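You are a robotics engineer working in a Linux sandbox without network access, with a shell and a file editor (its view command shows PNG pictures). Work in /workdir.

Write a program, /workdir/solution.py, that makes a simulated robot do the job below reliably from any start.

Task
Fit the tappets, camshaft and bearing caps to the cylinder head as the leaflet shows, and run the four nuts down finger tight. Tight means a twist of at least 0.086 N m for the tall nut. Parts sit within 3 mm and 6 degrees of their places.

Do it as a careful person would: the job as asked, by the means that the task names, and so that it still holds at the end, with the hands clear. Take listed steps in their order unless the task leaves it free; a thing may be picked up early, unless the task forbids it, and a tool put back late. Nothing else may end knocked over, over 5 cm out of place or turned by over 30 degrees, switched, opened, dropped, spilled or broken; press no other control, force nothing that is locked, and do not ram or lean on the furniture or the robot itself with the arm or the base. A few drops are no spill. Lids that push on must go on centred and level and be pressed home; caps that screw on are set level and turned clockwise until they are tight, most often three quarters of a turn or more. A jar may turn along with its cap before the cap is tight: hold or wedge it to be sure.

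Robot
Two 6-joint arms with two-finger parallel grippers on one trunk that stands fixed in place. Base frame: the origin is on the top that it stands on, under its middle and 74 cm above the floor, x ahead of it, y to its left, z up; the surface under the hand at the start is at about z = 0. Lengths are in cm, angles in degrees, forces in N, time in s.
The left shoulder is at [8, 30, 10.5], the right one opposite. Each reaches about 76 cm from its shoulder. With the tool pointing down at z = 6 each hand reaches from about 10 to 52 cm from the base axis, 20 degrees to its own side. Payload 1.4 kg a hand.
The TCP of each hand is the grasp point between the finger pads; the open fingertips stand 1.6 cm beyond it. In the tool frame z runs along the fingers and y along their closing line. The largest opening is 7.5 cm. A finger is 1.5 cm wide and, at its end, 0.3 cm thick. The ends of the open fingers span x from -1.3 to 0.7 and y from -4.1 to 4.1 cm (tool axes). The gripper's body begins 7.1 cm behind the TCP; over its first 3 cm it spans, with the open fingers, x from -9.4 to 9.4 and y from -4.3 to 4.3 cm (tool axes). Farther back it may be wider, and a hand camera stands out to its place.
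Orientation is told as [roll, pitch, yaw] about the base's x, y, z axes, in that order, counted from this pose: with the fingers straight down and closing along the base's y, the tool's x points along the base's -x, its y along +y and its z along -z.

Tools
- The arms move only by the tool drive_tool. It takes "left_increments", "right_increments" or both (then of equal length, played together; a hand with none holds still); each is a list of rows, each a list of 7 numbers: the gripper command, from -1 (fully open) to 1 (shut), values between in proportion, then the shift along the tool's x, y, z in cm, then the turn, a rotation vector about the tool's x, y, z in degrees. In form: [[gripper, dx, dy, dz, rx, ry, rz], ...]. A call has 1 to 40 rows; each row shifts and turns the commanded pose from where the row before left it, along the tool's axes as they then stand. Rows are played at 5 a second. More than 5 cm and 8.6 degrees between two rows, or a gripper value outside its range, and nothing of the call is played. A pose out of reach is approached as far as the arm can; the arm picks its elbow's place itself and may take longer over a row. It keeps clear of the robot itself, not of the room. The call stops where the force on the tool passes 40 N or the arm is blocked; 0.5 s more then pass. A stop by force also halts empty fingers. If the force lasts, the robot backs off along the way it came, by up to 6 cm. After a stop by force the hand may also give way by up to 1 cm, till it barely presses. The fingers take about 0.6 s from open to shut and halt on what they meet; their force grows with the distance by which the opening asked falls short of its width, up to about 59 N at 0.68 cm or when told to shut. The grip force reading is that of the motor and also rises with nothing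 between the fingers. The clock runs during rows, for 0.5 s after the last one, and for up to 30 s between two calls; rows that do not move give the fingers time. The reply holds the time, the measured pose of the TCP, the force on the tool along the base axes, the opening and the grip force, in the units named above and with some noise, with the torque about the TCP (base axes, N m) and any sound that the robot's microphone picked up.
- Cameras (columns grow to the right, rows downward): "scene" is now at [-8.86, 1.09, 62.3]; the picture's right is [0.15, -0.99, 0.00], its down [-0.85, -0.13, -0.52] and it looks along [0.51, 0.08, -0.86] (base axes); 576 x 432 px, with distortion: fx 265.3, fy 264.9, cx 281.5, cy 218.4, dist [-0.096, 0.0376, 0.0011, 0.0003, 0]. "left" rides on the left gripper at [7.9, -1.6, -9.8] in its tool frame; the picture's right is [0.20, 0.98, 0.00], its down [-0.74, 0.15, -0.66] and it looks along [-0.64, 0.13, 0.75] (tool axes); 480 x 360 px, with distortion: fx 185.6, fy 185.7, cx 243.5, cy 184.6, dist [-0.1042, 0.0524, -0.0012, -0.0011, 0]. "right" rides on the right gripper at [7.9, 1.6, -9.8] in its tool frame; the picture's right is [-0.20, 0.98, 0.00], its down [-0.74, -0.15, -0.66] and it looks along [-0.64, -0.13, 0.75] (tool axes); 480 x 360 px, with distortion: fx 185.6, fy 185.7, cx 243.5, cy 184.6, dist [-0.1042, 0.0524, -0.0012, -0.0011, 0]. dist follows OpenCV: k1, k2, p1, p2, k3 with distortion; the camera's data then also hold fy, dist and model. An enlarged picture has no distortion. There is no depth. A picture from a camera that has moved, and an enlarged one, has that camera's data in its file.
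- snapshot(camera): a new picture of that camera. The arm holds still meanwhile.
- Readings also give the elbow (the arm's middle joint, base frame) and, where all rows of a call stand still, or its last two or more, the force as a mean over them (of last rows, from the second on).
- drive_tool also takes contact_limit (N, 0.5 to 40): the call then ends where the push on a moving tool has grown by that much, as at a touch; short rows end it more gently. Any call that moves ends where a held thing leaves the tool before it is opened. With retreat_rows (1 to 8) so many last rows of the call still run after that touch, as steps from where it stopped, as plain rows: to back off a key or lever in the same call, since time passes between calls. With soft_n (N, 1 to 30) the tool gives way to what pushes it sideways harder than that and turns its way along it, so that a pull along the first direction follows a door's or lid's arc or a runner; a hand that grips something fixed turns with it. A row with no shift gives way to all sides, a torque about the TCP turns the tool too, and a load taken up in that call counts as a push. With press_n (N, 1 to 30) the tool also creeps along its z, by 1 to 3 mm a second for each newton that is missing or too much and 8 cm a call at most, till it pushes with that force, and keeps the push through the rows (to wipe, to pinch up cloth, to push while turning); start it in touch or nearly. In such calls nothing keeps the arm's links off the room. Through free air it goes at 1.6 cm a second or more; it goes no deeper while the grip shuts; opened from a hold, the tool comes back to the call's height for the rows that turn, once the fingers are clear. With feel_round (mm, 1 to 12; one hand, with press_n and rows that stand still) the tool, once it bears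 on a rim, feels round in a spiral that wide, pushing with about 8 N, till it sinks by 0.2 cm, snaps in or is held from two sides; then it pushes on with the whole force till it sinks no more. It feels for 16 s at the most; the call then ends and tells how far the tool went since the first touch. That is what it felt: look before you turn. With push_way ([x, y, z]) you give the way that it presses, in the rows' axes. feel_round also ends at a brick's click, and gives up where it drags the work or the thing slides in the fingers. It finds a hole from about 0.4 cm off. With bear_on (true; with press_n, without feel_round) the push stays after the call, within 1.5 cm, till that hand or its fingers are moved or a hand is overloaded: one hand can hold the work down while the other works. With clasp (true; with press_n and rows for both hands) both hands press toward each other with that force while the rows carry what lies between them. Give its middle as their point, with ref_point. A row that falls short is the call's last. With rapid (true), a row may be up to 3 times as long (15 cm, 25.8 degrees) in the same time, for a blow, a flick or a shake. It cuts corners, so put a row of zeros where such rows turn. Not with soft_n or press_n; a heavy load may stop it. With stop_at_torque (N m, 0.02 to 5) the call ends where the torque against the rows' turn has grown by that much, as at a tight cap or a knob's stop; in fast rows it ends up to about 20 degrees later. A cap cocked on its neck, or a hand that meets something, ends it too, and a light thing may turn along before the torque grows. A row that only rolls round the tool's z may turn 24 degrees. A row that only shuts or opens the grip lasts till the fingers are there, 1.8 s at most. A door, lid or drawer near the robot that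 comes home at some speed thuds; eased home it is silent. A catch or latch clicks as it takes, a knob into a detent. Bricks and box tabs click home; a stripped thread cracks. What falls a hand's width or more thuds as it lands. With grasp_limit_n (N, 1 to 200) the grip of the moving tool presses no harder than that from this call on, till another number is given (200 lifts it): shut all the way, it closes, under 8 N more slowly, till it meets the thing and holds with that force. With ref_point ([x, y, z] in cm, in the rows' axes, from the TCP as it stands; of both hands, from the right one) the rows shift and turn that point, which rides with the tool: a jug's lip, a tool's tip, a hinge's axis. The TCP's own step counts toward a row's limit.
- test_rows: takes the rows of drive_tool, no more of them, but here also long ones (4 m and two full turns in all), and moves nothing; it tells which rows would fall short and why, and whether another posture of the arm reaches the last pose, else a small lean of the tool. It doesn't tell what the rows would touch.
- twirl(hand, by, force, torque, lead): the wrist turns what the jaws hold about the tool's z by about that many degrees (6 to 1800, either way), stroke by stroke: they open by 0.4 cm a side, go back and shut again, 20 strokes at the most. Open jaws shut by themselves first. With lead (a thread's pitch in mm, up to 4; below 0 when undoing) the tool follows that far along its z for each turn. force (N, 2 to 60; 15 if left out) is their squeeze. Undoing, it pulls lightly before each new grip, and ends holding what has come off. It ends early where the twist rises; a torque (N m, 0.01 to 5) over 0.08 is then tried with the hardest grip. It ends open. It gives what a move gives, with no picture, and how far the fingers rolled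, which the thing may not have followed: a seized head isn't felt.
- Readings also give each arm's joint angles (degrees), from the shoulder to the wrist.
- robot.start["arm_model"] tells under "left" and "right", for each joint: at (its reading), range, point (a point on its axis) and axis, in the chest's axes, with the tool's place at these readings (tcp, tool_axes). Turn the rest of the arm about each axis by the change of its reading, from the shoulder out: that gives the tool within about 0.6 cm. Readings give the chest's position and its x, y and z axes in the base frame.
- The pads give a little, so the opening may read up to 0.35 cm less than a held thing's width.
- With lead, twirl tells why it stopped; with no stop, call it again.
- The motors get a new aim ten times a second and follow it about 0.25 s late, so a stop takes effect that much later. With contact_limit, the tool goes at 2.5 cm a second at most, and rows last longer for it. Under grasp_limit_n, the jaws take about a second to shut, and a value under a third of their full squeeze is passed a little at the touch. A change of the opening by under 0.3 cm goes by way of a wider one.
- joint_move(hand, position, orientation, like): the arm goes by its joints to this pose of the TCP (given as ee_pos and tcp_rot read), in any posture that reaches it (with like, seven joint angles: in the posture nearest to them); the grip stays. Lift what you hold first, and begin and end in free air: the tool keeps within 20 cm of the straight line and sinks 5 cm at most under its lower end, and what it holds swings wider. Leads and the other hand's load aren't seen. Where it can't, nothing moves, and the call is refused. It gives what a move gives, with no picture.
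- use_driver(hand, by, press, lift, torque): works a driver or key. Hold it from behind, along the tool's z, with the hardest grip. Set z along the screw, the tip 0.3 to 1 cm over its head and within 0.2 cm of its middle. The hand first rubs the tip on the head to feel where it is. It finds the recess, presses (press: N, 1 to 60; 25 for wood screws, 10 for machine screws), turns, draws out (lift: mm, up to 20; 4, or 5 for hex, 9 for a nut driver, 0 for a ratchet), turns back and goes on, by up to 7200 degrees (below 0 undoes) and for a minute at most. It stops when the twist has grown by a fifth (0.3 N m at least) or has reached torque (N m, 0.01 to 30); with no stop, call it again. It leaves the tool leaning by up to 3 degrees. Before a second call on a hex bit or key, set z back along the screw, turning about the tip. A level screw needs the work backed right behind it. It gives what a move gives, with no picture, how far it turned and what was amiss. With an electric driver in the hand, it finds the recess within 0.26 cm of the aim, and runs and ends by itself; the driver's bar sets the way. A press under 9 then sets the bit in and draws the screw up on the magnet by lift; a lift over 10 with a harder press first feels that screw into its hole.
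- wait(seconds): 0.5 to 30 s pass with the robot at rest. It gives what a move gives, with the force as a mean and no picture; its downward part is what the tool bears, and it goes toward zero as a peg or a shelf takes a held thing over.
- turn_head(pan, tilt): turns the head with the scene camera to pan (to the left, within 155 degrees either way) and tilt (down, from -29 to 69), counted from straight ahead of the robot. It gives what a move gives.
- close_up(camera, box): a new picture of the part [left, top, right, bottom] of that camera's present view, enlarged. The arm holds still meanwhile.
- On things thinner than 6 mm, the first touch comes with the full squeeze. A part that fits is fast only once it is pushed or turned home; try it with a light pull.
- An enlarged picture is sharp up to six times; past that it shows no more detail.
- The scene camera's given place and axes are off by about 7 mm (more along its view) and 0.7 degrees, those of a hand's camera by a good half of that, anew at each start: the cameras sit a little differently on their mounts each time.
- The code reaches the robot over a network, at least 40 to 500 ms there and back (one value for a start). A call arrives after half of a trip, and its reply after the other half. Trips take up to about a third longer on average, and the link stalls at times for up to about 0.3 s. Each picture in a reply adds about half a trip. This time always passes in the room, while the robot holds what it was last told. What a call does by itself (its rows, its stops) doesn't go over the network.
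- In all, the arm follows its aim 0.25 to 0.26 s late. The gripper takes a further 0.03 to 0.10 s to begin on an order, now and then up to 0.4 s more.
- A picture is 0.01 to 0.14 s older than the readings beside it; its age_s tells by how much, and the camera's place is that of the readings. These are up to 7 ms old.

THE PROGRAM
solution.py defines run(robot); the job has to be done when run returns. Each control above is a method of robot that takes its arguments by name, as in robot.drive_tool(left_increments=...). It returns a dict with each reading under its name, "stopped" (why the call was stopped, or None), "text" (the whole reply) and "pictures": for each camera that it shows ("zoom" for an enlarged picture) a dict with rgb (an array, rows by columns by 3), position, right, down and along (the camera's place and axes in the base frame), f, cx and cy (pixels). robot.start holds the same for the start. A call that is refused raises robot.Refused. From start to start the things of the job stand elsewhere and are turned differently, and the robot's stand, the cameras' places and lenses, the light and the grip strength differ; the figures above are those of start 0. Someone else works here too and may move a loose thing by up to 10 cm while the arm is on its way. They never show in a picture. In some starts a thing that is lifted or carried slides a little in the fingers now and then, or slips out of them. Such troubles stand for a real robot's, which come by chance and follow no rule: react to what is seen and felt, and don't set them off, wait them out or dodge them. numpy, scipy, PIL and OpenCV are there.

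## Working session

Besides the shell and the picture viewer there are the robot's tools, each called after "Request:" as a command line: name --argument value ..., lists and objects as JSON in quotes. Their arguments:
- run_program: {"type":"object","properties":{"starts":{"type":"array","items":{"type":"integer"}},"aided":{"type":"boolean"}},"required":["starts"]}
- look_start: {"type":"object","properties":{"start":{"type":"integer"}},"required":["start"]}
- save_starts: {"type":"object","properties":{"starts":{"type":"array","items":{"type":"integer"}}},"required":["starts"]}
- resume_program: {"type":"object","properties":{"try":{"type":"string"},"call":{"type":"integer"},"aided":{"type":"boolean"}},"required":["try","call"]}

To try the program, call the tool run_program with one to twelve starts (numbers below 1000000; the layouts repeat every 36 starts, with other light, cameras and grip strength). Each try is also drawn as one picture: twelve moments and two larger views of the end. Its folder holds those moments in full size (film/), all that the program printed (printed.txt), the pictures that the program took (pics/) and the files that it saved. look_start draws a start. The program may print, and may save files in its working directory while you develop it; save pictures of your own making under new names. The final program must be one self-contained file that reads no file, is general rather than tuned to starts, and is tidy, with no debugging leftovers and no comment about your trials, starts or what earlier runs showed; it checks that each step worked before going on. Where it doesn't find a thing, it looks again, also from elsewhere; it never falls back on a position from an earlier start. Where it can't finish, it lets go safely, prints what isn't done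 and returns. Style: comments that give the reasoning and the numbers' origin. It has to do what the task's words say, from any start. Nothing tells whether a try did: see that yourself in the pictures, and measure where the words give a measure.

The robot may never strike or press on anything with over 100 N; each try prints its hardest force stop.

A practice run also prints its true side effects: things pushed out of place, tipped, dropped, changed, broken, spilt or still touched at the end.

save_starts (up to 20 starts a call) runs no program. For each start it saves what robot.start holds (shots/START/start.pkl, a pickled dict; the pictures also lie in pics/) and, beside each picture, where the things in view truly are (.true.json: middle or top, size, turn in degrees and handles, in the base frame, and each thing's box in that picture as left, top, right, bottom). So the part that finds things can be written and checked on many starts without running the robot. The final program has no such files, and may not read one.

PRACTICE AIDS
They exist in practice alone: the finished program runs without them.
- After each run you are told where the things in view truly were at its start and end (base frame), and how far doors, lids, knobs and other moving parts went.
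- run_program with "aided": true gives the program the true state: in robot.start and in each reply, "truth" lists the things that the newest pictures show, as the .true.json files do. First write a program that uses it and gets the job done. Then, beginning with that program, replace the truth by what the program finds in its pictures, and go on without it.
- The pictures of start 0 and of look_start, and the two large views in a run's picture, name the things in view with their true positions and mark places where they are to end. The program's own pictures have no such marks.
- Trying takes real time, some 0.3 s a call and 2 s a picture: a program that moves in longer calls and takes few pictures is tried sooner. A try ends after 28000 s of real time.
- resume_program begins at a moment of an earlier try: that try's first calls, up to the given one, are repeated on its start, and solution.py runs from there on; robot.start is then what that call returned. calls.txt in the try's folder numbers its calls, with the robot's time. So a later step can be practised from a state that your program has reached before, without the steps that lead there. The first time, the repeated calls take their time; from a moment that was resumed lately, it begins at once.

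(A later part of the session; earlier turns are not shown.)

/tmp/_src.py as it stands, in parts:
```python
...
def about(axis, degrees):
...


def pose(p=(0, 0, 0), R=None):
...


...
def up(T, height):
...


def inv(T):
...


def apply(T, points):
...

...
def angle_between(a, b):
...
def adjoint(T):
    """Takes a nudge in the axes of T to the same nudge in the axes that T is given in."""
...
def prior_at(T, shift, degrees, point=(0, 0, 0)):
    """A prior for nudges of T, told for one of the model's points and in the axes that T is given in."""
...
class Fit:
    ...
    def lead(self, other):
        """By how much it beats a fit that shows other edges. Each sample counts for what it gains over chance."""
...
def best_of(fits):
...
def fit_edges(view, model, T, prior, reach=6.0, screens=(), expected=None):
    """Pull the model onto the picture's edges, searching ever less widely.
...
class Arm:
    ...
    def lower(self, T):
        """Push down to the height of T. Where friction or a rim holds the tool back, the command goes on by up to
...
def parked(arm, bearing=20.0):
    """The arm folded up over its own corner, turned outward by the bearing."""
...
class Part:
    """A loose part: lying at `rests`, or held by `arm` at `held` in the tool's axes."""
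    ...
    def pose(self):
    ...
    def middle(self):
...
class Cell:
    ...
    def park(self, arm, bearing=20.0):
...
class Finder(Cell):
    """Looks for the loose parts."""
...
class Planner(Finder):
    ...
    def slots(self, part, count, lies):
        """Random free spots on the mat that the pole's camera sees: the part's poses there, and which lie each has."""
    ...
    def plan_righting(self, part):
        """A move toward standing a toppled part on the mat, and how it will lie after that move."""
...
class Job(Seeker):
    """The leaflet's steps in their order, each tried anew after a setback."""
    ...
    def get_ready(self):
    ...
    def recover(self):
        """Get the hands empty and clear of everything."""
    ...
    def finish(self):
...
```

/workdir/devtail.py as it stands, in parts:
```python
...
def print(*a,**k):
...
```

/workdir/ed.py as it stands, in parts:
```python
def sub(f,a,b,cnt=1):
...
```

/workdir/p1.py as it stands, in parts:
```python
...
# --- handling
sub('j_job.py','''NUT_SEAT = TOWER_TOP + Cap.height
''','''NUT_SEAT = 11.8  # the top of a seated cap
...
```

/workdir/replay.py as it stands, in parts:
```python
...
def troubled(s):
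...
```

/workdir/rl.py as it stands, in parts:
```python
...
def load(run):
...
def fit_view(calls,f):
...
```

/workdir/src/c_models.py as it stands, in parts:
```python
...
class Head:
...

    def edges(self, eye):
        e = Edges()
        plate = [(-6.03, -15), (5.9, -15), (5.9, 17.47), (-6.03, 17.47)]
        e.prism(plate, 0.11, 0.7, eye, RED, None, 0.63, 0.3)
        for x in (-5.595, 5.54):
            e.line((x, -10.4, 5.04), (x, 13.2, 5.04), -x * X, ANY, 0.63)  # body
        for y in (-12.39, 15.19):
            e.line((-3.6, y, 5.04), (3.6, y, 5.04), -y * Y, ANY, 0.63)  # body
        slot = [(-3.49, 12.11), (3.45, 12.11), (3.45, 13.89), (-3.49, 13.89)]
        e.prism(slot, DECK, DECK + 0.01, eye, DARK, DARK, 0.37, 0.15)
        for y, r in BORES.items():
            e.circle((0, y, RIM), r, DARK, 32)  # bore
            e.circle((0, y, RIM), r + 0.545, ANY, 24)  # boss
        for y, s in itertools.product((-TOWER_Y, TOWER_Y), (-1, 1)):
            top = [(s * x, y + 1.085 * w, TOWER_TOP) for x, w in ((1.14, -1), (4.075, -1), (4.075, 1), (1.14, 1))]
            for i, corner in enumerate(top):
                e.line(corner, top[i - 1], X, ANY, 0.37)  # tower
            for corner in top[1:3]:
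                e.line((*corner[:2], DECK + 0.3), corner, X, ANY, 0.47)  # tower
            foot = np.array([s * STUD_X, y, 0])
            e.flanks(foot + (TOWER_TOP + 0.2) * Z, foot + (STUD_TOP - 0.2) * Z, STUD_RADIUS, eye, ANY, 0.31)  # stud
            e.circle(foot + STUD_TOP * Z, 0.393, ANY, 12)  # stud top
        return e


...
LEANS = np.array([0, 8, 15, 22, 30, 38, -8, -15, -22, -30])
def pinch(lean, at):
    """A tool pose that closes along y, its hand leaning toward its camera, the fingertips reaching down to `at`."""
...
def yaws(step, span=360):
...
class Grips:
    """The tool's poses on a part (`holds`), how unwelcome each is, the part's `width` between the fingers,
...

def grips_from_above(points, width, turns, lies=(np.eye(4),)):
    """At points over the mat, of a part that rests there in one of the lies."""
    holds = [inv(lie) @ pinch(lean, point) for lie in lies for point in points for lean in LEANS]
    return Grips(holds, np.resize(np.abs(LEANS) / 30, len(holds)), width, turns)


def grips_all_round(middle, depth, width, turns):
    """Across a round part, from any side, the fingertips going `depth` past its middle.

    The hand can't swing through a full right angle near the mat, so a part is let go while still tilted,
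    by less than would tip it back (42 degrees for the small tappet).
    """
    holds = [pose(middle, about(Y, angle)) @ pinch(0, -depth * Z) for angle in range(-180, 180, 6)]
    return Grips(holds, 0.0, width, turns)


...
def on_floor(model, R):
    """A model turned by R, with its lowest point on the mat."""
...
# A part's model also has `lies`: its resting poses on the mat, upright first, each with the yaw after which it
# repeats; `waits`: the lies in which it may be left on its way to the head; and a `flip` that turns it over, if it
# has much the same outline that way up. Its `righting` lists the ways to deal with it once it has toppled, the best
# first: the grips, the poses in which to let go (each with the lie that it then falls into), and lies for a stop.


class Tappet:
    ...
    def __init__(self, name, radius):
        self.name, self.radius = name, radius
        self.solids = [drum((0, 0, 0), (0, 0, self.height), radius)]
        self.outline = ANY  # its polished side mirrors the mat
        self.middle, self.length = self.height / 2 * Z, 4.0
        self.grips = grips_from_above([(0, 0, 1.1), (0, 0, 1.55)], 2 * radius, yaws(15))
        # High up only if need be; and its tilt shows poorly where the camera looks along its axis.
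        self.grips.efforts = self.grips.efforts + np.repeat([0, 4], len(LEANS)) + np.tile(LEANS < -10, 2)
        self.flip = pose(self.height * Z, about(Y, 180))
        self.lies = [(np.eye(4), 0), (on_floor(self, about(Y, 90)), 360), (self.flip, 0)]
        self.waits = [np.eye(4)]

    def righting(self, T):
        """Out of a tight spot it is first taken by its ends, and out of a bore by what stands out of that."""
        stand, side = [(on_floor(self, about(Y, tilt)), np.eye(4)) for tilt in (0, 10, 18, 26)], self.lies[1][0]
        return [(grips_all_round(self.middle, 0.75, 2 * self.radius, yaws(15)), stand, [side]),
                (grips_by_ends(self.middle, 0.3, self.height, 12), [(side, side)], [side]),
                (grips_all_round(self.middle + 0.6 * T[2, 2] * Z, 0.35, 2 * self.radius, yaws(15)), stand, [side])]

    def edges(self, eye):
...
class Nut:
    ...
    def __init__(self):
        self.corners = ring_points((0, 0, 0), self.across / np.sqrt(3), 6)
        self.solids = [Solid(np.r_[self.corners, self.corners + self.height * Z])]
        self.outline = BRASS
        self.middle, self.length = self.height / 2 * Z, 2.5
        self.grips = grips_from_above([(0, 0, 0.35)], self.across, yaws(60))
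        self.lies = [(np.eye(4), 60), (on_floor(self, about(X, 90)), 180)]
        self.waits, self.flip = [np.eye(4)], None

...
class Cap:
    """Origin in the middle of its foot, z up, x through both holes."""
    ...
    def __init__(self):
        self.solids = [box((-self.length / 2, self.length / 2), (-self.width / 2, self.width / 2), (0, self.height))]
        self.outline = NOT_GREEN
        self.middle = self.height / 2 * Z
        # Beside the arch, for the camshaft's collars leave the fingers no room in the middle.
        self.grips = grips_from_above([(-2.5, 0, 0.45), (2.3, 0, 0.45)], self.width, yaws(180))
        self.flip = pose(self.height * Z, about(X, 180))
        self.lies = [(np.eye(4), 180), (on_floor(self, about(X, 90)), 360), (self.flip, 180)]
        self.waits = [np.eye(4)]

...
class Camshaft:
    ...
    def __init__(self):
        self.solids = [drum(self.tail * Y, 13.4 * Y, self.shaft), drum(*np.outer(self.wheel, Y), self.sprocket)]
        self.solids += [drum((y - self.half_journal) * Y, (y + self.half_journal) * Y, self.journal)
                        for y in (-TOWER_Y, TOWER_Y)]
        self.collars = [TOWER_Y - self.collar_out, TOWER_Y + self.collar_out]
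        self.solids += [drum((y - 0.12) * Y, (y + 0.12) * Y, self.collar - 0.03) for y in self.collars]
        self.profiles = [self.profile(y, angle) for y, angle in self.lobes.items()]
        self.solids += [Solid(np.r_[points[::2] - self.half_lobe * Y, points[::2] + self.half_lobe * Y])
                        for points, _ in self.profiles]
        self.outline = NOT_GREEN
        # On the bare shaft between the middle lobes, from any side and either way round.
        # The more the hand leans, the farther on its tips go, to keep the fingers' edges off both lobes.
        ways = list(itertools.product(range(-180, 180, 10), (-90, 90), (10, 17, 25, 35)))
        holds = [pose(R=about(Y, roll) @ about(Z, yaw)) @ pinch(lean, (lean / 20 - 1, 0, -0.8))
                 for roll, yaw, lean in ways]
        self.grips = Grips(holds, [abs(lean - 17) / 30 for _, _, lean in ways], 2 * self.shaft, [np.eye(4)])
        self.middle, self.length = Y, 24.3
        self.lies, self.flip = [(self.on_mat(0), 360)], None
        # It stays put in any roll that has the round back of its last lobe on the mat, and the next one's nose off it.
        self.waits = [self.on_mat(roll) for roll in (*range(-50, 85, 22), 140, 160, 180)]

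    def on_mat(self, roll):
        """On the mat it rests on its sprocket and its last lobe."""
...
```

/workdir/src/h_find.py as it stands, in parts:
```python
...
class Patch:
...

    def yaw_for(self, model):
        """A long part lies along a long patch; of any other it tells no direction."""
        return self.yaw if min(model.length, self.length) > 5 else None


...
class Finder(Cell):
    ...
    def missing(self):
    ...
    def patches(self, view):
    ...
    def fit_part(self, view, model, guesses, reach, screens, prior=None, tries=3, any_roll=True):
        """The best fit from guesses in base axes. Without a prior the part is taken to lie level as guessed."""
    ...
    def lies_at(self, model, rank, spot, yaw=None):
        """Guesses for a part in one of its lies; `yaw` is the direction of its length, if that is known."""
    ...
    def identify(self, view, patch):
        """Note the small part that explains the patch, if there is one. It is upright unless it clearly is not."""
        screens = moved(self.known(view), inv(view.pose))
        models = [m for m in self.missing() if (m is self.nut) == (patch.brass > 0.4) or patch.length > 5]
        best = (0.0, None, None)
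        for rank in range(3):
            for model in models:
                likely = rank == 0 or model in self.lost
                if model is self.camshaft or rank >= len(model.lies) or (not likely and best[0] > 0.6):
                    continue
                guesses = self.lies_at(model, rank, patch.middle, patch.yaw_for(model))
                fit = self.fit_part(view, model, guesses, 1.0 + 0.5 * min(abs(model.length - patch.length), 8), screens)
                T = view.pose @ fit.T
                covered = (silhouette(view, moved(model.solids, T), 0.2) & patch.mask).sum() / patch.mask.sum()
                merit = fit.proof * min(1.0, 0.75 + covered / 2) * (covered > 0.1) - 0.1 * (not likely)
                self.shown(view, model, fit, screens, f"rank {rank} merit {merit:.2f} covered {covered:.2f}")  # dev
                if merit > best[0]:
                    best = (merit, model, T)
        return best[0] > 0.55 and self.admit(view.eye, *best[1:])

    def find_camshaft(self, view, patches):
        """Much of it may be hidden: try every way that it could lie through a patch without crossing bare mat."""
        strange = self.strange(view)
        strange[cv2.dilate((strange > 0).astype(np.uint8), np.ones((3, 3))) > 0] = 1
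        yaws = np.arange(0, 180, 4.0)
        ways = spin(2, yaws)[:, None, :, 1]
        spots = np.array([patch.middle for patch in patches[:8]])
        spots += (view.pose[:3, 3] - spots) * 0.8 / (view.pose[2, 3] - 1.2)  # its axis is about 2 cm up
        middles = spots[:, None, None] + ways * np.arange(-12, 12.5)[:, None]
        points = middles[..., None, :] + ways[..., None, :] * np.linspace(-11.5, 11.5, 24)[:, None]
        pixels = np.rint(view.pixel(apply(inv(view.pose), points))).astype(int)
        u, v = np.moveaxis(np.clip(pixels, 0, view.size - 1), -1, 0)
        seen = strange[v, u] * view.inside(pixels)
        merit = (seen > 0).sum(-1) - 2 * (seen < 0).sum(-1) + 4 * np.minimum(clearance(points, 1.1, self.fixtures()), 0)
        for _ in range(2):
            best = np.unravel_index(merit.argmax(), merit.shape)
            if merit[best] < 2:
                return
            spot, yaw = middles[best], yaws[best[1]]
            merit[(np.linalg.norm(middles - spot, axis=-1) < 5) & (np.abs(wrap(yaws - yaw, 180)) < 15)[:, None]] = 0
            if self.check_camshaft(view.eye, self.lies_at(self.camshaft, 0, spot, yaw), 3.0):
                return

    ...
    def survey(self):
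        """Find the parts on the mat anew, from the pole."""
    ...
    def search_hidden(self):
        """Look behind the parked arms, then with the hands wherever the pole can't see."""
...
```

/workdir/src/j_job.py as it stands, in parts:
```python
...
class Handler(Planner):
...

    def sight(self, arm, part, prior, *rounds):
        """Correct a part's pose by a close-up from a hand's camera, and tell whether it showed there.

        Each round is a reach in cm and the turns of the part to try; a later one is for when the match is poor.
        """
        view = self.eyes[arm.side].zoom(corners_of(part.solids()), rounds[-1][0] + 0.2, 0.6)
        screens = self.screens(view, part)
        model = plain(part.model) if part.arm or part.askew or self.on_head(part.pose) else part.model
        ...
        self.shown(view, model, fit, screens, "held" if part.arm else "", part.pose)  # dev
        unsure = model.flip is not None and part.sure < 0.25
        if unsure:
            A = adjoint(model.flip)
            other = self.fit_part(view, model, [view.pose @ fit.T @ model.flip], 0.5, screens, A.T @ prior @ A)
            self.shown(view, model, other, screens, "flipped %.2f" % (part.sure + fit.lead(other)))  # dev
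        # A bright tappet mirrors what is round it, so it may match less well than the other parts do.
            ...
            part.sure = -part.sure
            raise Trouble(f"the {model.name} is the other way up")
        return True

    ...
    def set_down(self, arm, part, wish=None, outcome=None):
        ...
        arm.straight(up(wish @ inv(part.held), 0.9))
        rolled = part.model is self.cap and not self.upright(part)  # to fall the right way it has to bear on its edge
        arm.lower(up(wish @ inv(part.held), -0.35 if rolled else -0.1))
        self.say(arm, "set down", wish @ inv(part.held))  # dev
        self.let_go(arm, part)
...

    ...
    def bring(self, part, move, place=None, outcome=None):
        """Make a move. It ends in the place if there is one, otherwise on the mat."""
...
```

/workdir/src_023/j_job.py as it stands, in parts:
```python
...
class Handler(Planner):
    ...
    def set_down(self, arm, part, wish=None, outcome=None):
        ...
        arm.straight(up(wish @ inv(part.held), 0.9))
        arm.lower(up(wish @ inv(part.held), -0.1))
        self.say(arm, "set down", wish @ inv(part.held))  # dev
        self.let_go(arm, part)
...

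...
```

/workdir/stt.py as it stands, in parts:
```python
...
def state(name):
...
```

```bash
cd /workdir && cat > t55.py <<'EOF'
from rl import *
cv2.setNumThreads(1)
import collections
F=Finder.fit_part
res=collections.defaultdict(list)
for run in sys.argv[1:]:
  calls,fits=load(run)
  for i,f in enumerate(fits):
    if not f['note'].startswith('flipped'): continue
    f0=fits[i-1]; v,m,s=fit_view(calls,f0)
    if f0['score']<0.5: continue
    T=v.pose@f0['T']; mid=apply(T,m.middle)
    tr=[t for t in calls[f['n']][2].get('truth',[]) if m.name.split()[-1] in t['name'] and np.linalg.norm(np.array(t['centre'])-mid)<2.5]
    if not tr: continue
    tilt=angle_between(T[:3,2],Z); held=f0['note']=='held'
    if abs(tr[0]['tilt']-90)<25: continue
    if m.name=='cap': flips=[pose(m.middle,about(X,a))@pose(-m.middle) for a in (180,90,270)]
    else: flips=[pose(m.height*Z,about(Y,180))]
    right=abs(tilt-tr[0]['tilt'])<35
    prior=prior_at(T,0.3,3,m.middle) if held else prior_at(T,(1,1,0.3),(0.7,0.7,6),m.middle)
    fit=fit_edges(v,m,f0['T'],prior*1e3,2.5,s)
    def again(fit,flip,prior): return F(None,v,m,[v.pose@fit.T@flip],0.5,s,prior)
    others=[(again(fit,flip,adjoint(flip).T@prior@adjoint(flip)),flip) for flip in flips]
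    old=fit.lead(others[0][0])
    def fair(others):
        other,flip=max(others,key=lambda e:e[0].lead(fit))
        return best_of([fit,again(other,inv(flip),prior)]).lead(other)
    res[m.name,held,'right' if right else 'wrong',round(tr[0]['tilt']/180)].append((old,fair(others[:1]),fair(others)))
for k in sorted(res):
    a=np.array(res[k]); print(k,len(a),'mean',a.mean(0).round(3),'min',a.min(0).round(3),'max',a.max(0).round(3))
EOF
(timeout 550 python3 t55.py 025:1 025:14 025:38 025:41 > /tmp/a.txt 2>&1 &) ; timeout 550 python3 t55.py 023:0 023:1 023:4 023:6 023:11 023:14 > /tmp/b.txt 2>&1; cat /tmp/a.txt; echo; cat /tmp/b.txt
```

```text
('cap', False, 'right', 0) 6 mean [0.05 0.06 0.06] min [0.02 0.05 0.05] max [0.06 0.06 0.06]
('cap', False, 'right', 1) 23 mean [0.04 0.05 0.05] min [-0.01  0.01  0.01] max [0.08 0.08 0.08]
('cap', False, 'wrong', 1) 9 mean [-0.04 -0.04 -0.06] min [-0.08 -0.08 -0.18] max [0.01 0.02 0.  ]
('cap', True, 'right', 0) 3 mean [0.06 0.06 0.06] min [0.06 0.06 0.06] max [0.07 0.07 0.07]
('cap', True, 'right', 1) 18 mean [0.05 0.05 0.05] min [-0.01 -0.01 -0.01] max [0.14 0.14 0.09]
('cap', True, 'wrong', 1) 4 mean [-0.07 -0.06 -0.06] min [-0.15 -0.15 -0.15] max [-0.01 -0.01 -0.01]
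('large tappet', False, 'right', 0) 12 mean [0.14 0.15 0.15] min [-0.04 -0.03 -0.03] max [0.2  0.21 0.21]
('large tappet', True, 'right', 0) 3 mean [0.1 0.1 0.1] min [ 0.02 -0.   -0.  ] max [0.2 0.2 0.2]
('small tappet', False, 'right', 0) 8 mean [0.24 0.24 0.24] min [0.22 0.22 0.22] max [0.26 0.26 0.26]
('small tappet', False, 'right', 1) 2 mean [0.28 0.29 0.29] min [0.28 0.29 0.29] max [0.28 0.29 0.29]
```

```bash
cd /workdir && sleep 45; cat /tmp/a.txt
```

```text
('cap', False, 'right', 0) 23 mean [0.05 0.07 0.07] min [-0.06  0.03  0.03] max [0.27 0.27 0.16]
('cap', False, 'right', 1) 31 mean [0.04 0.06 0.06] min [-0.01  0.02  0.02] max [0.18 0.18 0.18]
('cap', False, 'wrong', 0) 9 mean [-0.08 -0.02 -0.1 ] min [-0.15 -0.07 -0.23] max [-0.01  0.02 -0.  ]
('cap', False, 'wrong', 1) 1 mean [-0.06 -0.05 -0.05] min [-0.06 -0.05 -0.05] max [-0.06 -0.05 -0.05]
('cap', True, 'right', 0) 21 mean [0.05 0.05 0.05] min [0. 0. 0.] max [0.14 0.14 0.14]
('cap', True, 'right', 1) 31 mean [0.08 0.08 0.07] min [0.03 0.03 0.03] max [0.31 0.31 0.19]
```

```bash
cd /workdir && python3 - <<'EOF'
from ed import sub
import re
sub('c_models.py','''# repeats; `waits`: the lies in which it may be left on its way to the head; and a `flip` that turns it over, if it
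# has much the same outline that way up. Its `righting` lists the ways to deal with it once it has toppled, the best
# first: the grips, the poses in which to let go (each with the lie that it then falls into), and lies for a stop.
''','''# repeats; `waits`: the lies in which it may be left on its way to the head; and the `flips` that turn it over and
# leave it much the same outline. Its `righting` lists the ways to deal with it once it has toppled, the best first:
# the grips, the poses in which to let go (each with the lie that it then falls into), and lies for a stop.
''')
sub('c_models.py','''        self.flip = pose(self.height * Z, about(Y, 180))
        self.lies = [(np.eye(4), 0), (on_floor(self, about(Y, 90)), 360), (self.flip, 0)]
''','''        self.flips = [pose(self.height * Z, about(Y, 180))]
        self.lies = [(np.eye(4), 0), (on_floor(self, about(Y, 90)), 360), (self.flips[0], 0)]
''')
sub('c_models.py','self.waits, self.flip = [np.eye(4)], None','self.waits, self.flips = [np.eye(4)], []')
sub('c_models.py','self.lies, self.flip = [(self.on_mat(0), 360)], None','self.lies, self.flips = [(self.on_mat(0), 360)], []')
s=open('src/c_models.py').read()
a=s.index('        self.flip = pose(self.height * Z, about(X, 180))'); b=s.index('    def edges(self, eye):',a)
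s=s[:a]+'''        self.flips = [pose(self.middle, about(X, roll)) @ pose(-self.middle) for roll in (90, 180, 270)]
        ways = ((X, 0, 180), (X, 90, 360), (X, 180, 180), (Y, 90, 360))
        self.lies = [(on_floor(self, about(axis, angle)), period) for axis, angle, period in ways]
        self.waits = [np.eye(4)]

    def righting(self, T):
        """Too long to be gripped by its ends, it is stood on one of them, and laid down from there."""
        upright, side, back, end = (lie for lie, _ in self.lies)
        near_end = self.middle + 2.7 * X
        return [(grips_all_round(near_end, 0.4, self.width, yaws(180), (0, 180)), [(upright, upright)], [end, back]),
                (grips_all_round(near_end, 0.55, self.height, yaws(180), (90, 270)), [(end, end)], [side])]

'''+s[b:]
open('src/c_models.py','w').write(s)
sub('c_models.py','''def grips_all_round(middle, depth, width, turns):
    """Across a round part, from any side, the fingertips going `depth` past its middle.

    The hand can't swing through a full right angle near the mat, so a part is let go while still tilted,
    by less than would tip it back (42 degrees for the small tappet).
    """
    holds = [pose(middle, about(Y, angle)) @ pinch(0, -depth * Z) for angle in range(-180, 180, 6)]
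    return Grips(holds, 0.0, width, turns)
''','''def grips_all_round(point, depth, width, turns, rolls=(0,)):
    """From any side, the fingertips going `depth` past a point. They close along y, turned about x by the rolls."""
    ways = itertools.product(rolls, range(-180, 180, 6))
    holds = [pose(point, about(X, roll) @ about(Y, angle)) @ pinch(0, -depth * Z) for roll, angle in ways]
    return Grips(holds, 0.0, width, turns)
''')
sub('c_models.py','''        """Out of a tight spot it is first taken by its ends, and out of a bore by what stands out of that."""
''','''        """Out of a tight spot it is first taken by its ends, and out of a bore by what stands out of that.

        The hand can't swing through a full right angle near the mat, so the tappet is let go while still tilted,
        by less than would tip it back (42 degrees for the small one).
        """
''')
sub('c_models.py','''def grips_from_above(points, width, turns, lies=(np.eye(4),)):
    """At points over the mat, of a part that rests there in one of the lies."""
    holds = [inv(lie) @ pinch(lean, point) for lie in lies for point in points for lean in LEANS]
''','''def grips_from_above(points, width, turns):
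    """Across an upright part, the fingertips reaching down to one of the points."""
    holds = [pinch(lean, point) for point in points for lean in LEANS]
''')
sub('j_job.py','''        rolled = part.model is self.cap and not self.upright(part)  # to fall the right way it has to bear on its edge
        arm.lower(up(wish @ inv(part.held), -0.35 if rolled else -0.1))
''','''        arm.lower(up(wish @ inv(part.held), -0.1))
''')
sub('j_job.py','''        unsure = model.flip is not None and part.sure < 0.25
        if unsure:
            A = adjoint(model.flip)
            other = self.fit_part(view, model, [view.pose @ fit.T @ model.flip], 0.5, screens, A.T @ prior @ A)
''','''        unsure = bool(model.flips) and part.sure < 0.25
        if unsure:
            fit, other = self.either_way_up(view, model, fit, screens, prior)
''')
sub('j_job.py','''    def sight(self, arm, part, prior, *rounds):''','''    def either_way_up(self, view, model, fit, screens, prior):
        """A fit, and the best one of the part turned over. To be fair, each gets a start from the other's pose."""
        def refit(start, flip, prior):
            return self.fit_part(view, model, [view.pose @ start.T @ flip], 0.5, screens, prior)

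        others = [(refit(fit, flip, adjoint(flip).T @ prior @ adjoint(flip)), flip) for flip in model.flips]
        other, flip = max(others, key=lambda entry: entry[0].lead(fit))
        return best_of([fit, refit(other, inv(flip), prior)]), other

    def sight(self, arm, part, prior, *rounds):''')
sub('j_job.py','f"the {model.name} is the other way up"','f"the {model.name} lies another way up"')
# survey: a cap on its end
sub('h_find.py','''    def yaw_for(self, model):''','''    def middle_at(self, level):
        """Its middle, if what it shows is at that height."""
        eye = self.view.pose[:3, 3]
        return eye + (self.middle - eye) * (eye[2] - level) / (eye[2] - self.middle[2])

    def yaw_for(self, model):''')
sub('h_find.py','''        spots = np.array([patch.middle for patch in patches[:8]])
        spots += (view.pose[:3, 3] - spots) * 0.8 / (view.pose[2, 3] - 1.2)  # its axis is about 2 cm up
''','''        spots = np.array([patch.middle_at(2.0) for patch in patches[:8]])  # its axis is about 2 cm up
''')
sub('h_find.py','''        for rank in range(3):
            for model in models:
                likely = rank == 0 or model in self.lost
                if model is self.camshaft or rank >= len(model.lies) or (not likely and best[0] > 0.6):
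                    continue
                guesses = self.lies_at(model, rank, patch.middle, patch.yaw_for(model))
''','''        for rank in range(4):
            for model in models:
                likely = rank == 0 or model in self.lost
                if model is self.camshaft or rank >= len(model.lies) or (not likely and best[0] > 0.6):
                    continue
                level = apply(model.lies[rank][0], model.middle)[2]
                guesses = self.lies_at(model, rank, patch.middle_at(level), patch.yaw_for(model) if level < 2 else None)
''')
EOF
awk 'length>120 && !/# dev$/' src/*.py
cat > e13.py <<'EOF'


# ---- dev: practise righting caps: put a cap on its back or side on purpose, then let the program right it
def _script(robot):
    job=Job(robot); job.get_ready(); job.survey(); job.search_hidden(); job.unknown=[]
    home=Cap.righting; away=True; upset=False; n=0; cycle=0
    def _away(s,T):
        upright,side,back,end=(lie for lie,_ in s.lies); ways=home(s,T)
        if cycle%2: return [(ways[0][0],[(back,back)],[end,upright])]
        return [(ways[1][0],[(side,side)],[end]),(ways[0][0],[(end,end)],[upright])]
    while n<_ROLLS:
        try:
            if upset:
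                job.recover()
                if job.missing(): job.survey(); job.search_hidden(); job.unknown=[]
            upset=False; n+=1
            for arm in job.arms.values(): job.park(arm)
            caps=[p for p in job.parts if p.model is job.cap]
            bad=[p for p in caps if not job.upright(p)]
            if not bad and not away: away=True; cycle+=1
            part=bad[0] if bad else caps[cycle%len(caps)]
            if bad and abs(part.pose[2,0])<0.5 and away: away=False; part.sure=0.0
            Cap.righting=_away if away else home
            before=part.pose[2,:3]; move,outcome=job.plan_righting(part)
            if move is None: print('ROLL no plan',before); continue
            try: job.bring(part,move,None,outcome)
            finally:
                m=part.middle; t=[(t['tilt'],t['centre']) for t in robot.truth if 'cap' in t['name'] and np.linalg.norm(np.array(t['centre'])-m)<7]
                print('ROLL','away' if away else 'HOME','from',before.round(),'wanted',outcome[2,:3].round(),'believed',part.pose[2,:3].round(),'truth',t,'stop' if move.goal is None else '')
            job.setbacks=0
        except Exception as trouble:
            print(f"Setback: {trouble}."); job.troubled(); upset=True; job.setbacks+=1
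    job.finish()
_run=_script; _ROLLS=12
EOF
./build.sh dev e13.py
cat > t56.py <<'EOF'
from stt import *
cv2.setNumThreads(1)
job,robot=state('023_1_583')
job.allowed=lambda *a:True; job.unknown=[]
for a in job.arms.values(): a.q=parked(a).astype(float); a.snags=[]
job.setbacks=0
job.parts=[p for p in job.parts if p.model is not job.cap]
for rank in (1,2):
  for k in range(4):
    sl,_=job.slots(Part(job.cap,np.eye(4)),1,[job.cap.lies[rank][0]])
    part=Part(job.cap,sl[0]); job.parts.append(part); out=[]
    for i in range(5):
        if job.upright(part): break
        t=time.time(); move,o=job.plan_righting(part)
        if not move: out.append(None); break
        g=part.pose@move.grasp; e=move.end@move.hold
        out.append('%s c%.1f lean %.0f>%.0f %s %.1fs'%(move.arm.side[0],move.cost,angle_between(g[:3,2],-Z),angle_between(e[:3,2],-Z),o[2,:3].round(),time.time()-t)); part.rests=o
    print(rank,out); job.parts.remove(part)
EOF
python3 t56.py
```

```text
2857 solution.py
1 ['r c5.6 lean 30>60 [-1.  0.  0.] 1.8s', 'r c5.6 lean 60>30 [0. 0. 1.] 1.5s']Traceback (most recent call last):
  File "/workdir/t56.py", line 11, in <module>
    part=Part(job.cap,sl[0]); job.parts.append(part); out=[]
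                      ~~^^^
IndexError: index 0 is out of bounds for axis 0 with size 0
```

```bash
cd /workdir && sed -i 's/np.eye(4)),1,\[/np.eye(4)),10,[/' t56.py && python3 t56.py
```

```text
1 ['r c5.5 lean 30>60 [-1.  0.  0.] 1.9s', 'r c6.1 lean 60>30 [0. 0. 1.] 2.0s']
1 ['r c5.5 lean 30>60 [-1.  0.  0.] 1.8s', 'r c5.6 lean 60>30 [0. 0. 1.] 1.6s']
1 ['l c5.8 lean 30>60 [-1.  0.  0.] 2.0s', 'l c5.7 lean 60>30 [0. 0. 1.] 1.4s']
1 ['r c5.3 lean 30>60 [-1.  0.  0.] 1.6s', 'l c4.3 lean 30>30 [-1.  0.  0.] 1.9s', 'l c9.5 lean 18>18 [-1.  0.  0.] 3.6s', 'r c5.4 lean 60>30 [0. 0. 1.] 1.4s']
2 ['r c11.0 lean 30>60 [1. 0. 0.] 1.6s', 'l c5.4 lean 60>30 [0. 0. 1.] 1.2s']
2 ['r c10.8 lean 30>60 [1. 0. 0.] 1.2s', 'l c5.5 lean 60>30 [0. 0. 1.] 1.1s']
2 ['l c14.9 lean 30>60 [1. 0. 0.] 5.6s', 'l c9.5 lean 30>30 [-1.  0.  0.] 3.6s', 'r c5.3 lean 60>30 [0. 0. 1.] 1.4s']
2 ['l c11.0 lean 30>60 [1. 0. 0.] 1.8s', 'r c5.3 lean 60>30 [0. 0. 1.] 1.4s']
```

Request:
run_program --starts '[14,41,38]' --aided true

```text
start 14: the program ran to its end; ended at 514 s after 434 calls; force stops 0; side effects: none; picture: runs/026_start14/film.png
truly, at the start (base frame, cm): small black tappet middle [17.3, -49.1, 1.3], turned 6.0 degrees; large bright tappet middle [32.9, -52.7, 1.3], turned -14.0 degrees; large bright tappet middle [28.2, 26.1, 1.3], turned 57.0 degrees; small black tappet middle [0.5, 14.4, 1.3], turned -112.0 degrees; bearing cap middle [25.6, 15.0, 0.9], turned 114.0 degrees; bearing cap middle [25.1, -38.0, 0.9], turned -58.0 degrees; camshaft middle [34.0, -14.3, 3.7], turned -90.0 degrees; tall nut middle [40.0, 7.0, 0.7], turned 58.0 degrees; tall nut middle [32.4, 2.9, 0.7], turned 64.0 degrees; tall nut middle [6.8, -12.3, 0.7], turned -83.0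 degrees; tall nut middle [37.5, -39.1, 0.7], turned 135.0 degrees; leaflet middle [55.9, -15.4, 13.3], turned -93.0 degrees
truly, at the end (base frame, cm): small black tappet middle [17.3, -49.1, 1.3], turned 6.0 degrees; large bright tappet middle [32.9, -52.7, 1.3], turned -14.0 degrees; large bright tappet middle [28.2, 26.1, 1.3], turned 57.0 degrees; small black tappet middle [0.5, 14.4, 1.3], turned -112.0 degrees; bearing cap middle [18.8, -39.1, 0.9], turned -153.0 degrees; bearing cap middle [45.5, 31.0, 4.1], turned -180.0 degrees; camshaft middle [34.0, -14.3, 3.7], turned -90.0 degrees; tall nut middle [40.0, 7.0, 0.7], turned 58.0 degrees; tall nut middle [32.4, 2.9, 0.7], turned 64.0 degrees; tall nut middle [6.8, -12.3, 0.7], turned -83.0 degrees; tall nut middle [37.5, -39.1, 0.7], turned 135.0 degrees; leaflet middle [55.9, -15.4, 13.3], turned -93.0 degrees
Not done: the large tappet at -2.4 cm is not fitted; the large tappet at 2.4 cm is not fitted; the small tappet at -9.6 cm is not fitted; the small tappet at 9.6 cm is not fitted; the camshaft is not 
real 764 cpu 118

start 41: the program ran to its end; ended at 1034 s after 607 calls; force stops 1, the hardest at 40 N; side effects: none; picture: runs/026_start41/film.png
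truly, at the start (base frame, cm): small black tappet middle [44.3, -33.3, 1.3], turned 21.0 degrees; large bright tappet middle [15.2, -25.1, 1.3], turned 40.0 degrees; large bright tappet middle [39.8, 23.9, 1.3], turned -177.0 degrees; small black tappet middle [47.6, 23.8, 1.3], turned -73.0 degrees; bearing cap middle [18.0, -10.6, 0.9], turned 70.0 degrees; bearing cap middle [34.0, -26.6, 0.9], turned -28.0 degrees; camshaft middle [41.9, 12.4, 2.1], turned -27.0 degrees; tall nut middle [39.6, 36.0, 0.7], turned 134.0 degrees; tall nut middle [30.1, 27.1, 0.7], turned 113.0 degrees; tall nut middle [23.9, -30.9, 0.7], turned 82.0 degrees; tall nut middle [50.8, -23.0, 0.7], turned -167.0 degrees; leaflet middle [64.5, -4.1, 13.3], turned -90.0 degrees
truly, at the end (base frame, cm): small black tappet middle [44.3, -33.3, 1.3], turned 21.0 degrees; large bright tappet middle [15.2, -25.1, 1.3], turned 40.0 degrees; large bright tappet middle [39.8, 23.9, 1.3], turned -177.0 degrees; small black tappet middle [47.6, 23.8, 1.3], turned -73.0 degrees; bearing cap middle [8.3, 7.9, 4.1], turned 22.0 degrees; bearing cap middle [11.4, -11.8, 4.1], turned -58.0 degrees; camshaft middle [41.9, 12.4, 2.1], turned -27.0 degrees; tall nut middle [39.6, 36.0, 0.7], turned 134.0 degrees; tall nut middle [30.1, 27.1, 0.7], turned 113.0 degrees; tall nut middle [23.9, -30.9, 0.7], turned 82.0 degrees; tall nut middle [50.8, -23.0, 0.7], turned -167.0 degrees
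Not done: the large tappet at -2.4 cm is not fitted; the large tappet at 2.4 cm is not fitted; the small tappet at -9.6 cm is not fitted; the small tappet at 9.6 cm is not fitted; the camshaft is not 
real 1291 cpu 231

start 38: the program ran to its end; ended at 291 s after 187 calls; force stops 0; side effects: none; picture: runs/026_start38/film.png
truly, at the start (base frame, cm): small black tappet middle [19.4, -35.9, 1.3], turned 101.0 degrees; large bright tappet middle [26.5, -27.7, 1.3], turned 161.0 degrees; large bright tappet middle [43.5, 20.5, 1.3], turned -96.0 degrees; small black tappet middle [36.5, 16.2, 1.3], turned -36.0 degrees; bearing cap middle [13.4, 16.7, 0.9], turned -114.0 degrees; camshaft middle [44.0, -4.3, 3.7], turned -90.0 degrees; tall nut middle [41.6, 37.1, 0.7], turned 22.0 degrees; tall nut middle [36.1, 29.2, 0.7], turned 174.0 degrees; tall nut middle [23.5, -16.1, 0.7], turned -61.0 degrees; tall nut middle [55.5, -25.9, 0.7], turned -158.0 degrees; leaflet middle [65.4, -0.1, 13.3], turned -86.0 degrees
truly, at the end (base frame, cm): small black tappet middle [19.4, -35.9, 1.3], turned 101.0 degrees; large bright tappet middle [26.5, -27.7, 1.3], turned 161.0 degrees; large bright tappet middle [43.5, 20.5, 1.3], turned -96.0 degrees; small black tappet middle [36.5, 16.2, 1.3], turned -36.0 degrees; bearing cap middle [41.4, -42.3, 4.1], turned 161.0 degrees; bearing cap middle [54.3, -44.3, 0.9], turned 51.0 degrees; camshaft middle [44.0, -4.3, 3.7], turned -90.0 degrees; tall nut middle [41.6, 37.1, 0.7], turned 22.0 degrees; tall nut middle [36.1, 29.2, 0.7], turned 174.0 degrees; tall nut middle [23.5, -16.1, 0.7], turned -61.0 degrees; tall nut middle [55.5, -25.9, 0.7], turned -158.0 degrees
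Not done: the large tappet at -2.4 cm is not fitted; the large tappet at 2.4 cm is not fitted; the small tappet at -9.6 cm is not fitted; the small tappet at 9.6 cm is not fitted; the camshaft is not 
real 435 cpu 71
```

```bash
cd /workdir; for s in 14 41 38; do echo == $s; grep -E "ROLL|Setback|!!|TROUBLE" runs/026_start$s/dev.txt | cut -c1-230; done
```

```text
== 14
ROLL away from [-0.00  0.00  1.00] wanted [-1.00  0.00  0.00] believed [-1.00 -0.00 -0.00] truth [(90, [39.8, 20.4, 4.1])] 
ROLL away from [-1.00 -0.00 -0.00] wanted [ 0.00  1.00  0.00] believed [ 0.00  1.00 -0.00] truth [(90, [21.7, 27.8, 1.1])] 
ROLL HOME from [ 0.00  1.00 -0.00] wanted [-1.00  0.00  0.00] believed [-1.00  0.00 -0.00] truth [(90, [44.4, 27.9, 4.1])] 
ROLL HOME from [-1.00  0.00 -0.00] wanted [ 0.00  0.00  1.00] believed [-0.00  0.00  1.00] truth [(0, [46.6, 13.4, 0.9])] 
ROLL away from [ 0.00  0.00  1.00] wanted [ 1.00  0.00  0.00] believed [ 1.00 -0.00  0.00] truth [(90, [9.1, 9.1, 4.1])] stop
ROLL away from [ 1.00 -0.00  0.00] wanted [ 0.00  0.00 -1.00] believed [ 1.00 -0.00  0.00] truth [(90, [9.1, 9.1, 4.1])] 
Setback: a cap is not where it should be.
224 t231 TROUBLE at ['bring', 'pick', 'locate'] [('left', array([  8.16,   9.44,  11.16])), ('right', array([ 26.21, -36.65,  16.09]))] 
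   297 !! ["left hand out of reach, approached as far as the arm can: row 3 (row 3: the arm would meet the robot's body; short by 0.4 cm and 6.0 degrees)"]
ROLL away from [-1.00 -0.00 -0.00] wanted [ 0.00  0.00 -1.00] believed [ 1.00 -0.00 -0.00] truth [(90, [9.1, 9.1, 7.6])] 
Setback: the left arm was stopped on its way.
297 t343 TROUBLE at ['bring', 'set_down', 'travel'] [('left', array([  7.98,   9.65,  10.41])), ('right', array([ 26.22, -36.74,  16.05]))] 
ROLL HOME from [-0.00 -0.00 -1.00] wanted [ 1.00  0.00  0.00] believed [ 1.00  0.00 -0.00] truth [(90, [42.8, -0.6, 4.1])] stop
ROLL HOME from [ 1.00  0.00 -0.00] wanted [ 0.00  0.00  1.00] believed [ 0.00  0.00  1.00] truth [(0, [18.8, -39.1, 0.9])] 
   382 !! ["left hand out of reach, approached as far as the arm can: row 5 (row 5: the arm would meet the robot's body; short by 0.4 cm and 0.0 degrees)"]
ROLL away from [ 0.00  0.00  1.00] wanted [-1.00  0.00  0.00] believed [-1.00  0.00 -0.00] truth [(90, [22.0, 17.5, 4.1])] 
ROLL away from [-1.00  0.00 -0.00] wanted [ 0.00  1.00  0.00] believed [ 0.00  1.00  0.00] truth [(90, [10.4, 7.1, 1.1])] 
ROLL HOME from [ 0.00  1.00  0.00] wanted [-1.00  0.00  0.00] believed [-1.00 -0.00  0.00] truth [(90, [45.5, 31.0, 4.1])] 
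== 41
ROLL away from [ 0.00 -0.00  1.00] wanted [-1.00  0.00  0.00] believed [-1.00 -0.00  0.00] truth [(90, [21.1, 13.3, 4.1])] 
ROLL away from [-1.00 -0.00  0.00] wanted [ 0.00  1.00  0.00] believed [-1.00 -0.00  0.00] truth [(90, [21.1, 13.3, 4.1])] 
Setback: a cap is not where it should be.
111 t177 TROUBLE at ['bring', 'pick', 'locate'] [('left', array([ 20.31,  13.88,  11.74])), ('right', array([ 25.83, -37.36,  16.68]))] 
ROLL away from [-1.00 -0.00  0.00] wanted [ 0.00  1.00  0.00] believed [-1.00 -0.00  0.00] truth [(90, [21.1, 13.3, 4.1])] 
Setback: a cap is not where it should be.
195 t319 TROUBLE at ['bring', 'pick', 'locate'] [('left', array([ 20.22,  13.58,  11.28])), ('right', array([ 25.49, -37.57,  16.93]))] 
ROLL away from [-1.00 -0.00  0.00] wanted [ 0.00  1.00  0.00] believed [-1.00 -0.00  0.00] truth [(90, [21.1, 13.3, 4.1])] 
Setback: a cap is not where it should be.
292 t478 TROUBLE at ['bring', 'pick', 'locate'] [('left', array([ 20.33,  13.69,   8.98])), ('right', array([ 25.76, -37.38,  16.69]))] 
ROLL away from [ 0.00 -0.00  1.00] wanted [-1.00  0.00  0.00] believed [-1.00 -0.00 -0.00] truth [(90, [31.7, 41.4, 4.1])] 
ROLL away from [-1.00 -0.00 -0.00] wanted [ 0.00  1.00  0.00] believed [-0.00  1.00  0.00] truth [(90, [18.9, 23.5, 1.1])] 
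   372 !! ['stops so far: 1, the hardest at 40 N', 'stopped in row 1 (left hand): the force on the tool passed its limit at 40 N (the readings are from after the stop); the commanded pose is now the measured one']
   373 !! ['stops so far: 1, the hardest at 40 N']
   376 !! ['stops so far: 1, the hardest at 40 N']
   378 !! ['stops so far: 1, the hardest at 40 N']
   379 !! ['stops so far: 1, the hardest at 40 N']
   380 !! ['stops so far: 1, the hardest at 40 N']
   381 !! ['stops so far: 1, the hardest at 40 N']
   382 !! ['stops so far: 1, the hardest at 40 N']
   383 !! ['stops so far: 1, the hardest at 40 N']
   384 !! ['stops so far: 1, the hardest at 40 N']
ROLL HOME from [-0.00  1.00  0.00] wanted [-1.00  0.00  0.00] believed [-1.00  0.00  0.00] truth [(90, [20.1, -22.4, 4.1])] 
   387 !! ['stops so far: 1, the hardest at 40 N']
   388 !! ['stops so far: 1, the hardest at 40 N']
   389 !! ['stops so far: 1, the hardest at 40 N']
   393 !! ['stops so far: 1, the hardest at 40 N']
   395 !! ['stops so far: 1, the hardest at 40 N']
   397 !! ['stops so far: 1, the hardest at 40 N']
   399 !! ['stops so far: 1, the hardest at 40 N']
   400 !! ['stops so far: 1, the hardest at 40 N']
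   401 !! ['stops so far: 1, the hardest at 40 N']
   404 !! ['stops so far: 1, the hardest at 40 N']
   406 !! ['stops so far: 1, the hardest at 40 N']
   407 !! ['stops so far: 1, the hardest at 40 N']
   408 !! ['stops so far: 1, the hardest at 40 N']
   409 !! ['stops so far: 1, the hardest at 40 N']
   410 !! ['stops so far: 1, the hardest at 40 N']
   411 !! ['stops so far: 1, the hardest at 40 N']
   412 !! ['stops so far: 1, the hardest at 40 N']
ROLL HOME from [-1.00  0.00  0.00] wanted [ 1.00  0.00  0.00] believed [ 1.00  0.00 -0.00] truth [(90, [13.9, 2.0, 4.1])] stop
   415 !! ['stops so far: 1, the hardest at 40 N']
   418 !! ['stops so far: 1, the hardest at 40 N']
   420 !! ['stops so far: 1, the hardest at 40 N']
   422 !! ['stops so far: 1, the hardest at 40 N']
   424 !! ['stops so far: 1, the hardest at 40 N']
   425 !! ['stops so far: 1, the hardest at 40 N']
   426 !! ['stops so far: 1, the hardest at 40 N']
   429 !! ['stops so far: 1, the hardest at 40 N']
   431 !! ['stops so far: 1, the hardest at 40 N']
   432 !! ['stops so far: 1, the hardest at 40 N']
   433 !! ['stops so far: 1, the hardest at 40 N']
   434 !! ['stops so far: 1, the hardest at 40 N']
   435 !! ['stops so far: 1, the hardest at 40 N']
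   436 !! ['stops so far: 1, the hardest at 40 N']
   437 !! ['stops so far: 1, the hardest at 40 N']
ROLL HOME from [ 1.00  0.00 -0.00] wanted [ 0.00  0.00  1.00] believed [ 0.00 -0.00  1.00] truth [(0, [17.3, -36.8, 0.9])] 
   440 !! ['stops so far: 1, the hardest at 40 N']
   443 !! ['stops so far: 1, the hardest at 40 N']
   445 !! ['stops so far: 1, the hardest at 40 N']
   447 !! ['stops so far: 1, the hardest at 40 N']
   449 !! ['stops so far: 1, the hardest at 40 N']
   450 !! ['stops so far: 1, the hardest at 40 N']
   451 !! ['stops so far: 1, the hardest at 40 N']
   454 !! ['stops so far: 1, the hardest at 40 N']
   456 !! ['stops so far: 1, the hardest at 40 N']
   457 !! ['stops so far: 1, the hardest at 40 N']
   458 !! ['stops so far: 1, the hardest at 40 N']
   459 !! ['stops so far: 1, the hardest at 40 N']
   460 !! ['stops so far: 1, the hardest at 40 N']
   461 !! ['stops so far: 1, the hardest at 40 N']
   462 !! ['stops so far: 1, the hardest at 40 N']
ROLL away from [-0.00  0.00  1.00] wanted [ 1.00  0.00  0.00] believed [ 1.00 -0.00 -0.00] truth [(90, [11.4, -11.8, 4.1])] stop
   465 !! ['stops so far: 1, the hardest at 40 N']
   468 !! ['stops so far: 1, the hardest at 40 N']
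   470 !! ['stops so far: 1, the hardest at 40 N']
ROLL away from [ 1.00 -0.00 -0.00] wanted [ 0.00  0.00 -1.00] believed [ 1.00 -0.00 -0.00] truth [(90, [11.4, -11.8, 4.1])] 
Setback: a cap is not where it should be.
471 t787 TROUBLE at ['bring', 'pick', 'locate'] [('left', array([ 12.14, -10.84,  11.40])), ('right', array([ 25.84, -37.15,  16.67]))] 
   472 !! ['stops so far: 1, the hardest at 40 N']
   474 !! ['stops so far: 1, the hardest at 40 N']
   492 !! ['stops so far: 1, the hardest at 40 N']
   494 !! ['stops so far: 1, the hardest at 40 N']
   498 !! ['stops so far: 1, the hardest at 40 N']
   500 !! ['stops so far: 1, the hardest at 40 N']
   503 !! ['stops so far: 1, the hardest at 40 N']
   508 !! ['stops so far: 1, the hardest at 40 N']
   511 !! ['stops so far: 1, the hardest at 40 N']
   515 !! ['stops so far: 1, the hardest at 40 N']
   518 !! ['stops so far: 1, the hardest at 40 N']
   523 !! ['stops so far: 1, the hardest at 40 N']
   526 !! ['stops so far: 1, the hardest at 40 N']
   530 !! ['stops so far: 1, the hardest at 40 N']
   533 !! ['stops so far: 1, the hardest at 40 N']
   539 !! ['stops so far: 1, the hardest at 40 N']
   542 !! ['stops so far: 1, the hardest at 40 N']
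   548 !! ['stops so far: 1, the hardest at 40 N']
   551 !! ['stops so far: 1, the hardest at 40 N']
   555 !! ['stops so far: 1, the hardest at 40 N']
   558 !! ['stops so far: 1, the hardest at 40 N']
   562 !! ['stops so far: 1, the hardest at 40 N']
   565 !! ['stops so far: 1, the hardest at 40 N']
   570 !! ['stops so far: 1, the hardest at 40 N']
   573 !! ['stops so far: 1, the hardest at 40 N']
   578 !! ['stops so far: 1, the hardest at 40 N']
   581 !! ['stops so far: 1, the hardest at 40 N']
   583 !! ['stops so far: 1, the hardest at 40 N']
   585 !! ['stops so far: 1, the hardest at 40 N']
   587 !! ['stops so far: 1, the hardest at 40 N']
   588 !! ['stops so far: 1, the hardest at 40 N']
   589 !! ['stops so far: 1, the hardest at 40 N']
   590 !! ['stops so far: 1, the hardest at 40 N']
   591 !! ['stops so far: 1, the hardest at 40 N']
   592 !! ['stops so far: 1, the hardest at 40 N']
   595 !! ['stops so far: 1, the hardest at 40 N']
   596 !! ['stops so far: 1, the hardest at 40 N']
   598 !! ['stops so far: 1, the hardest at 40 N']
   599 !! ['stops so far: 1, the hardest at 40 N']
   600 !! ['stops so far: 1, the hardest at 40 N']
   601 !! ['stops so far: 1, the hardest at 40 N']
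   602 !! ['stops so far: 1, the hardest at 40 N']
   603 !! ['stops so far: 1, the hardest at 40 N']
   604 !! ['stops so far: 1, the hardest at 40 N']
ROLL away from [-0.00  0.00  1.00] wanted [ 1.00  0.00  0.00] believed [ 1.00 -0.00 -0.00] truth [(90, [8.3, 7.9, 4.1])] stop
   607 !! ['stops so far: 1, the hardest at 40 N']
== 38
ROLL away from [ 0.00  0.00  1.00] wanted [-1.00  0.00  0.00] believed [-1.00  0.00 -0.00] truth [(90, [18.6, -18.5, 4.1])] 
ROLL away from [-1.00  0.00 -0.00] wanted [ 1.00  0.00  0.00] believed [ 1.00  0.00 -0.00] truth [(90, [40.6, -29.7, 4.1])] stop
ROLL away from [ 1.00  0.00 -0.00] wanted [ 0.00  1.00  0.00] believed [ 0.00  1.00  0.00] truth [(90, [18.6, -24.2, 1.1])] 
ROLL HOME from [ 0.00  1.00  0.00] wanted [-1.00  0.00  0.00] believed [-1.00  0.00 -0.00] truth [(90, [41.4, -42.3, 4.1])] 
ROLL HOME from [-1.00  0.00 -0.00] wanted [-1.00  0.00  0.00] believed [-1.00  0.00 -0.00] truth [(90, [41.4, -42.3, 4.1])] stop
Setback: no free way for the right arm.
175 t250 TROUBLE at ['bring', 'pick', 'travel'] [('left', array([ 26.05,  37.01,  16.38])), ('right', array([ 26.23, -37.52,  16.94]))] 
ROLL HOME from [-1.00  0.00 -0.00] wanted [-1.00  0.00  0.00] believed [-1.00  0.00 -0.00] truth [(90, [41.4, -42.3, 4.1])] stop
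Setback: no free way for the right arm.
177 t256 TROUBLE at ['bring', 'pick', 'travel'] [('left', array([ 26.05,  37.01,  16.38])), ('right', array([ 26.19, -37.58,  17.00]))] 
ROLL HOME from [-1.00  0.00 -0.00] wanted [-1.00  0.00  0.00] believed [-1.00  0.00 -0.00] truth [(90, [41.4, -42.3, 4.1])] stop
Setback: no free way for the right arm.
179 t262 TROUBLE at ['bring', 'pick', 'travel'] [('left', array([ 26.05,  37.01,  16.38])), ('right', array([ 26.20, -37.59,  17.03]))] 
ROLL HOME from [-1.00  0.00 -0.00] wanted [-1.00  0.00  0.00] believed [-1.00  0.00 -0.00] truth [(90, [41.4, -42.3, 4.1])] stop
Setback: no free way for the right arm.
180 t268 TROUBLE at ['bring', 'pick', 'travel'] [('left', array([ 26.05,  37.01,  16.38])), ('right', array([ 26.20, -37.60,  17.04]))] 
ROLL HOME from [-1.00  0.00 -0.00] wanted [-1.00  0.00  0.00] believed [-1.00  0.00 -0.00] truth [(90, [41.4, -42.3, 4.1])] stop
Setback: no free way for the right arm.
182 t274 TROUBLE at ['bring', 'pick', 'travel'] [('left', array([ 26.05,  37.01,  16.38])), ('right', array([ 26.21, -37.60,  17.06]))] 
ROLL HOME from [-1.00  0.00 -0.00] wanted [-1.00  0.00  0.00] believed [-1.00  0.00 -0.00] truth [(90, [41.4, -42.3, 4.1])] stop
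Setback: no free way for the right arm.
184 t280 TROUBLE at ['bring', 'pick', 'travel'] [('left', array([ 26.05,  37.01,  16.38])), ('right', array([ 26.21, -37.61,  17.08]))] 
ROLL HOME from [-1.00  0.00 -0.00] wanted [-1.00  0.00  0.00] believed [-1.00  0.00 -0.00] truth [(90, [41.4, -42.3, 4.1])] stop
Setback: no free way for the right arm.
186 t286 TROUBLE at ['bring', 'pick', 'travel'] [('left', array([ 26.05,  37.01,  16.38])), ('right', array([ 26.20, -37.61,  17.09]))] 
ROLL HOME from [-1.00  0.00 -0.00] wanted [-1.00  0.00  0.00] believed [-1.00  0.00 -0.00] truth [(90, [41.4, -42.3, 4.1])] stop
Setback: no free way for the right arm.
187 t291 TROUBLE at ['bring', 'pick', 'travel'] [('left', array([ 26.05,  37.01,  16.38])), ('right', array([ 26.20, -37.61,  17.11]))] 
```

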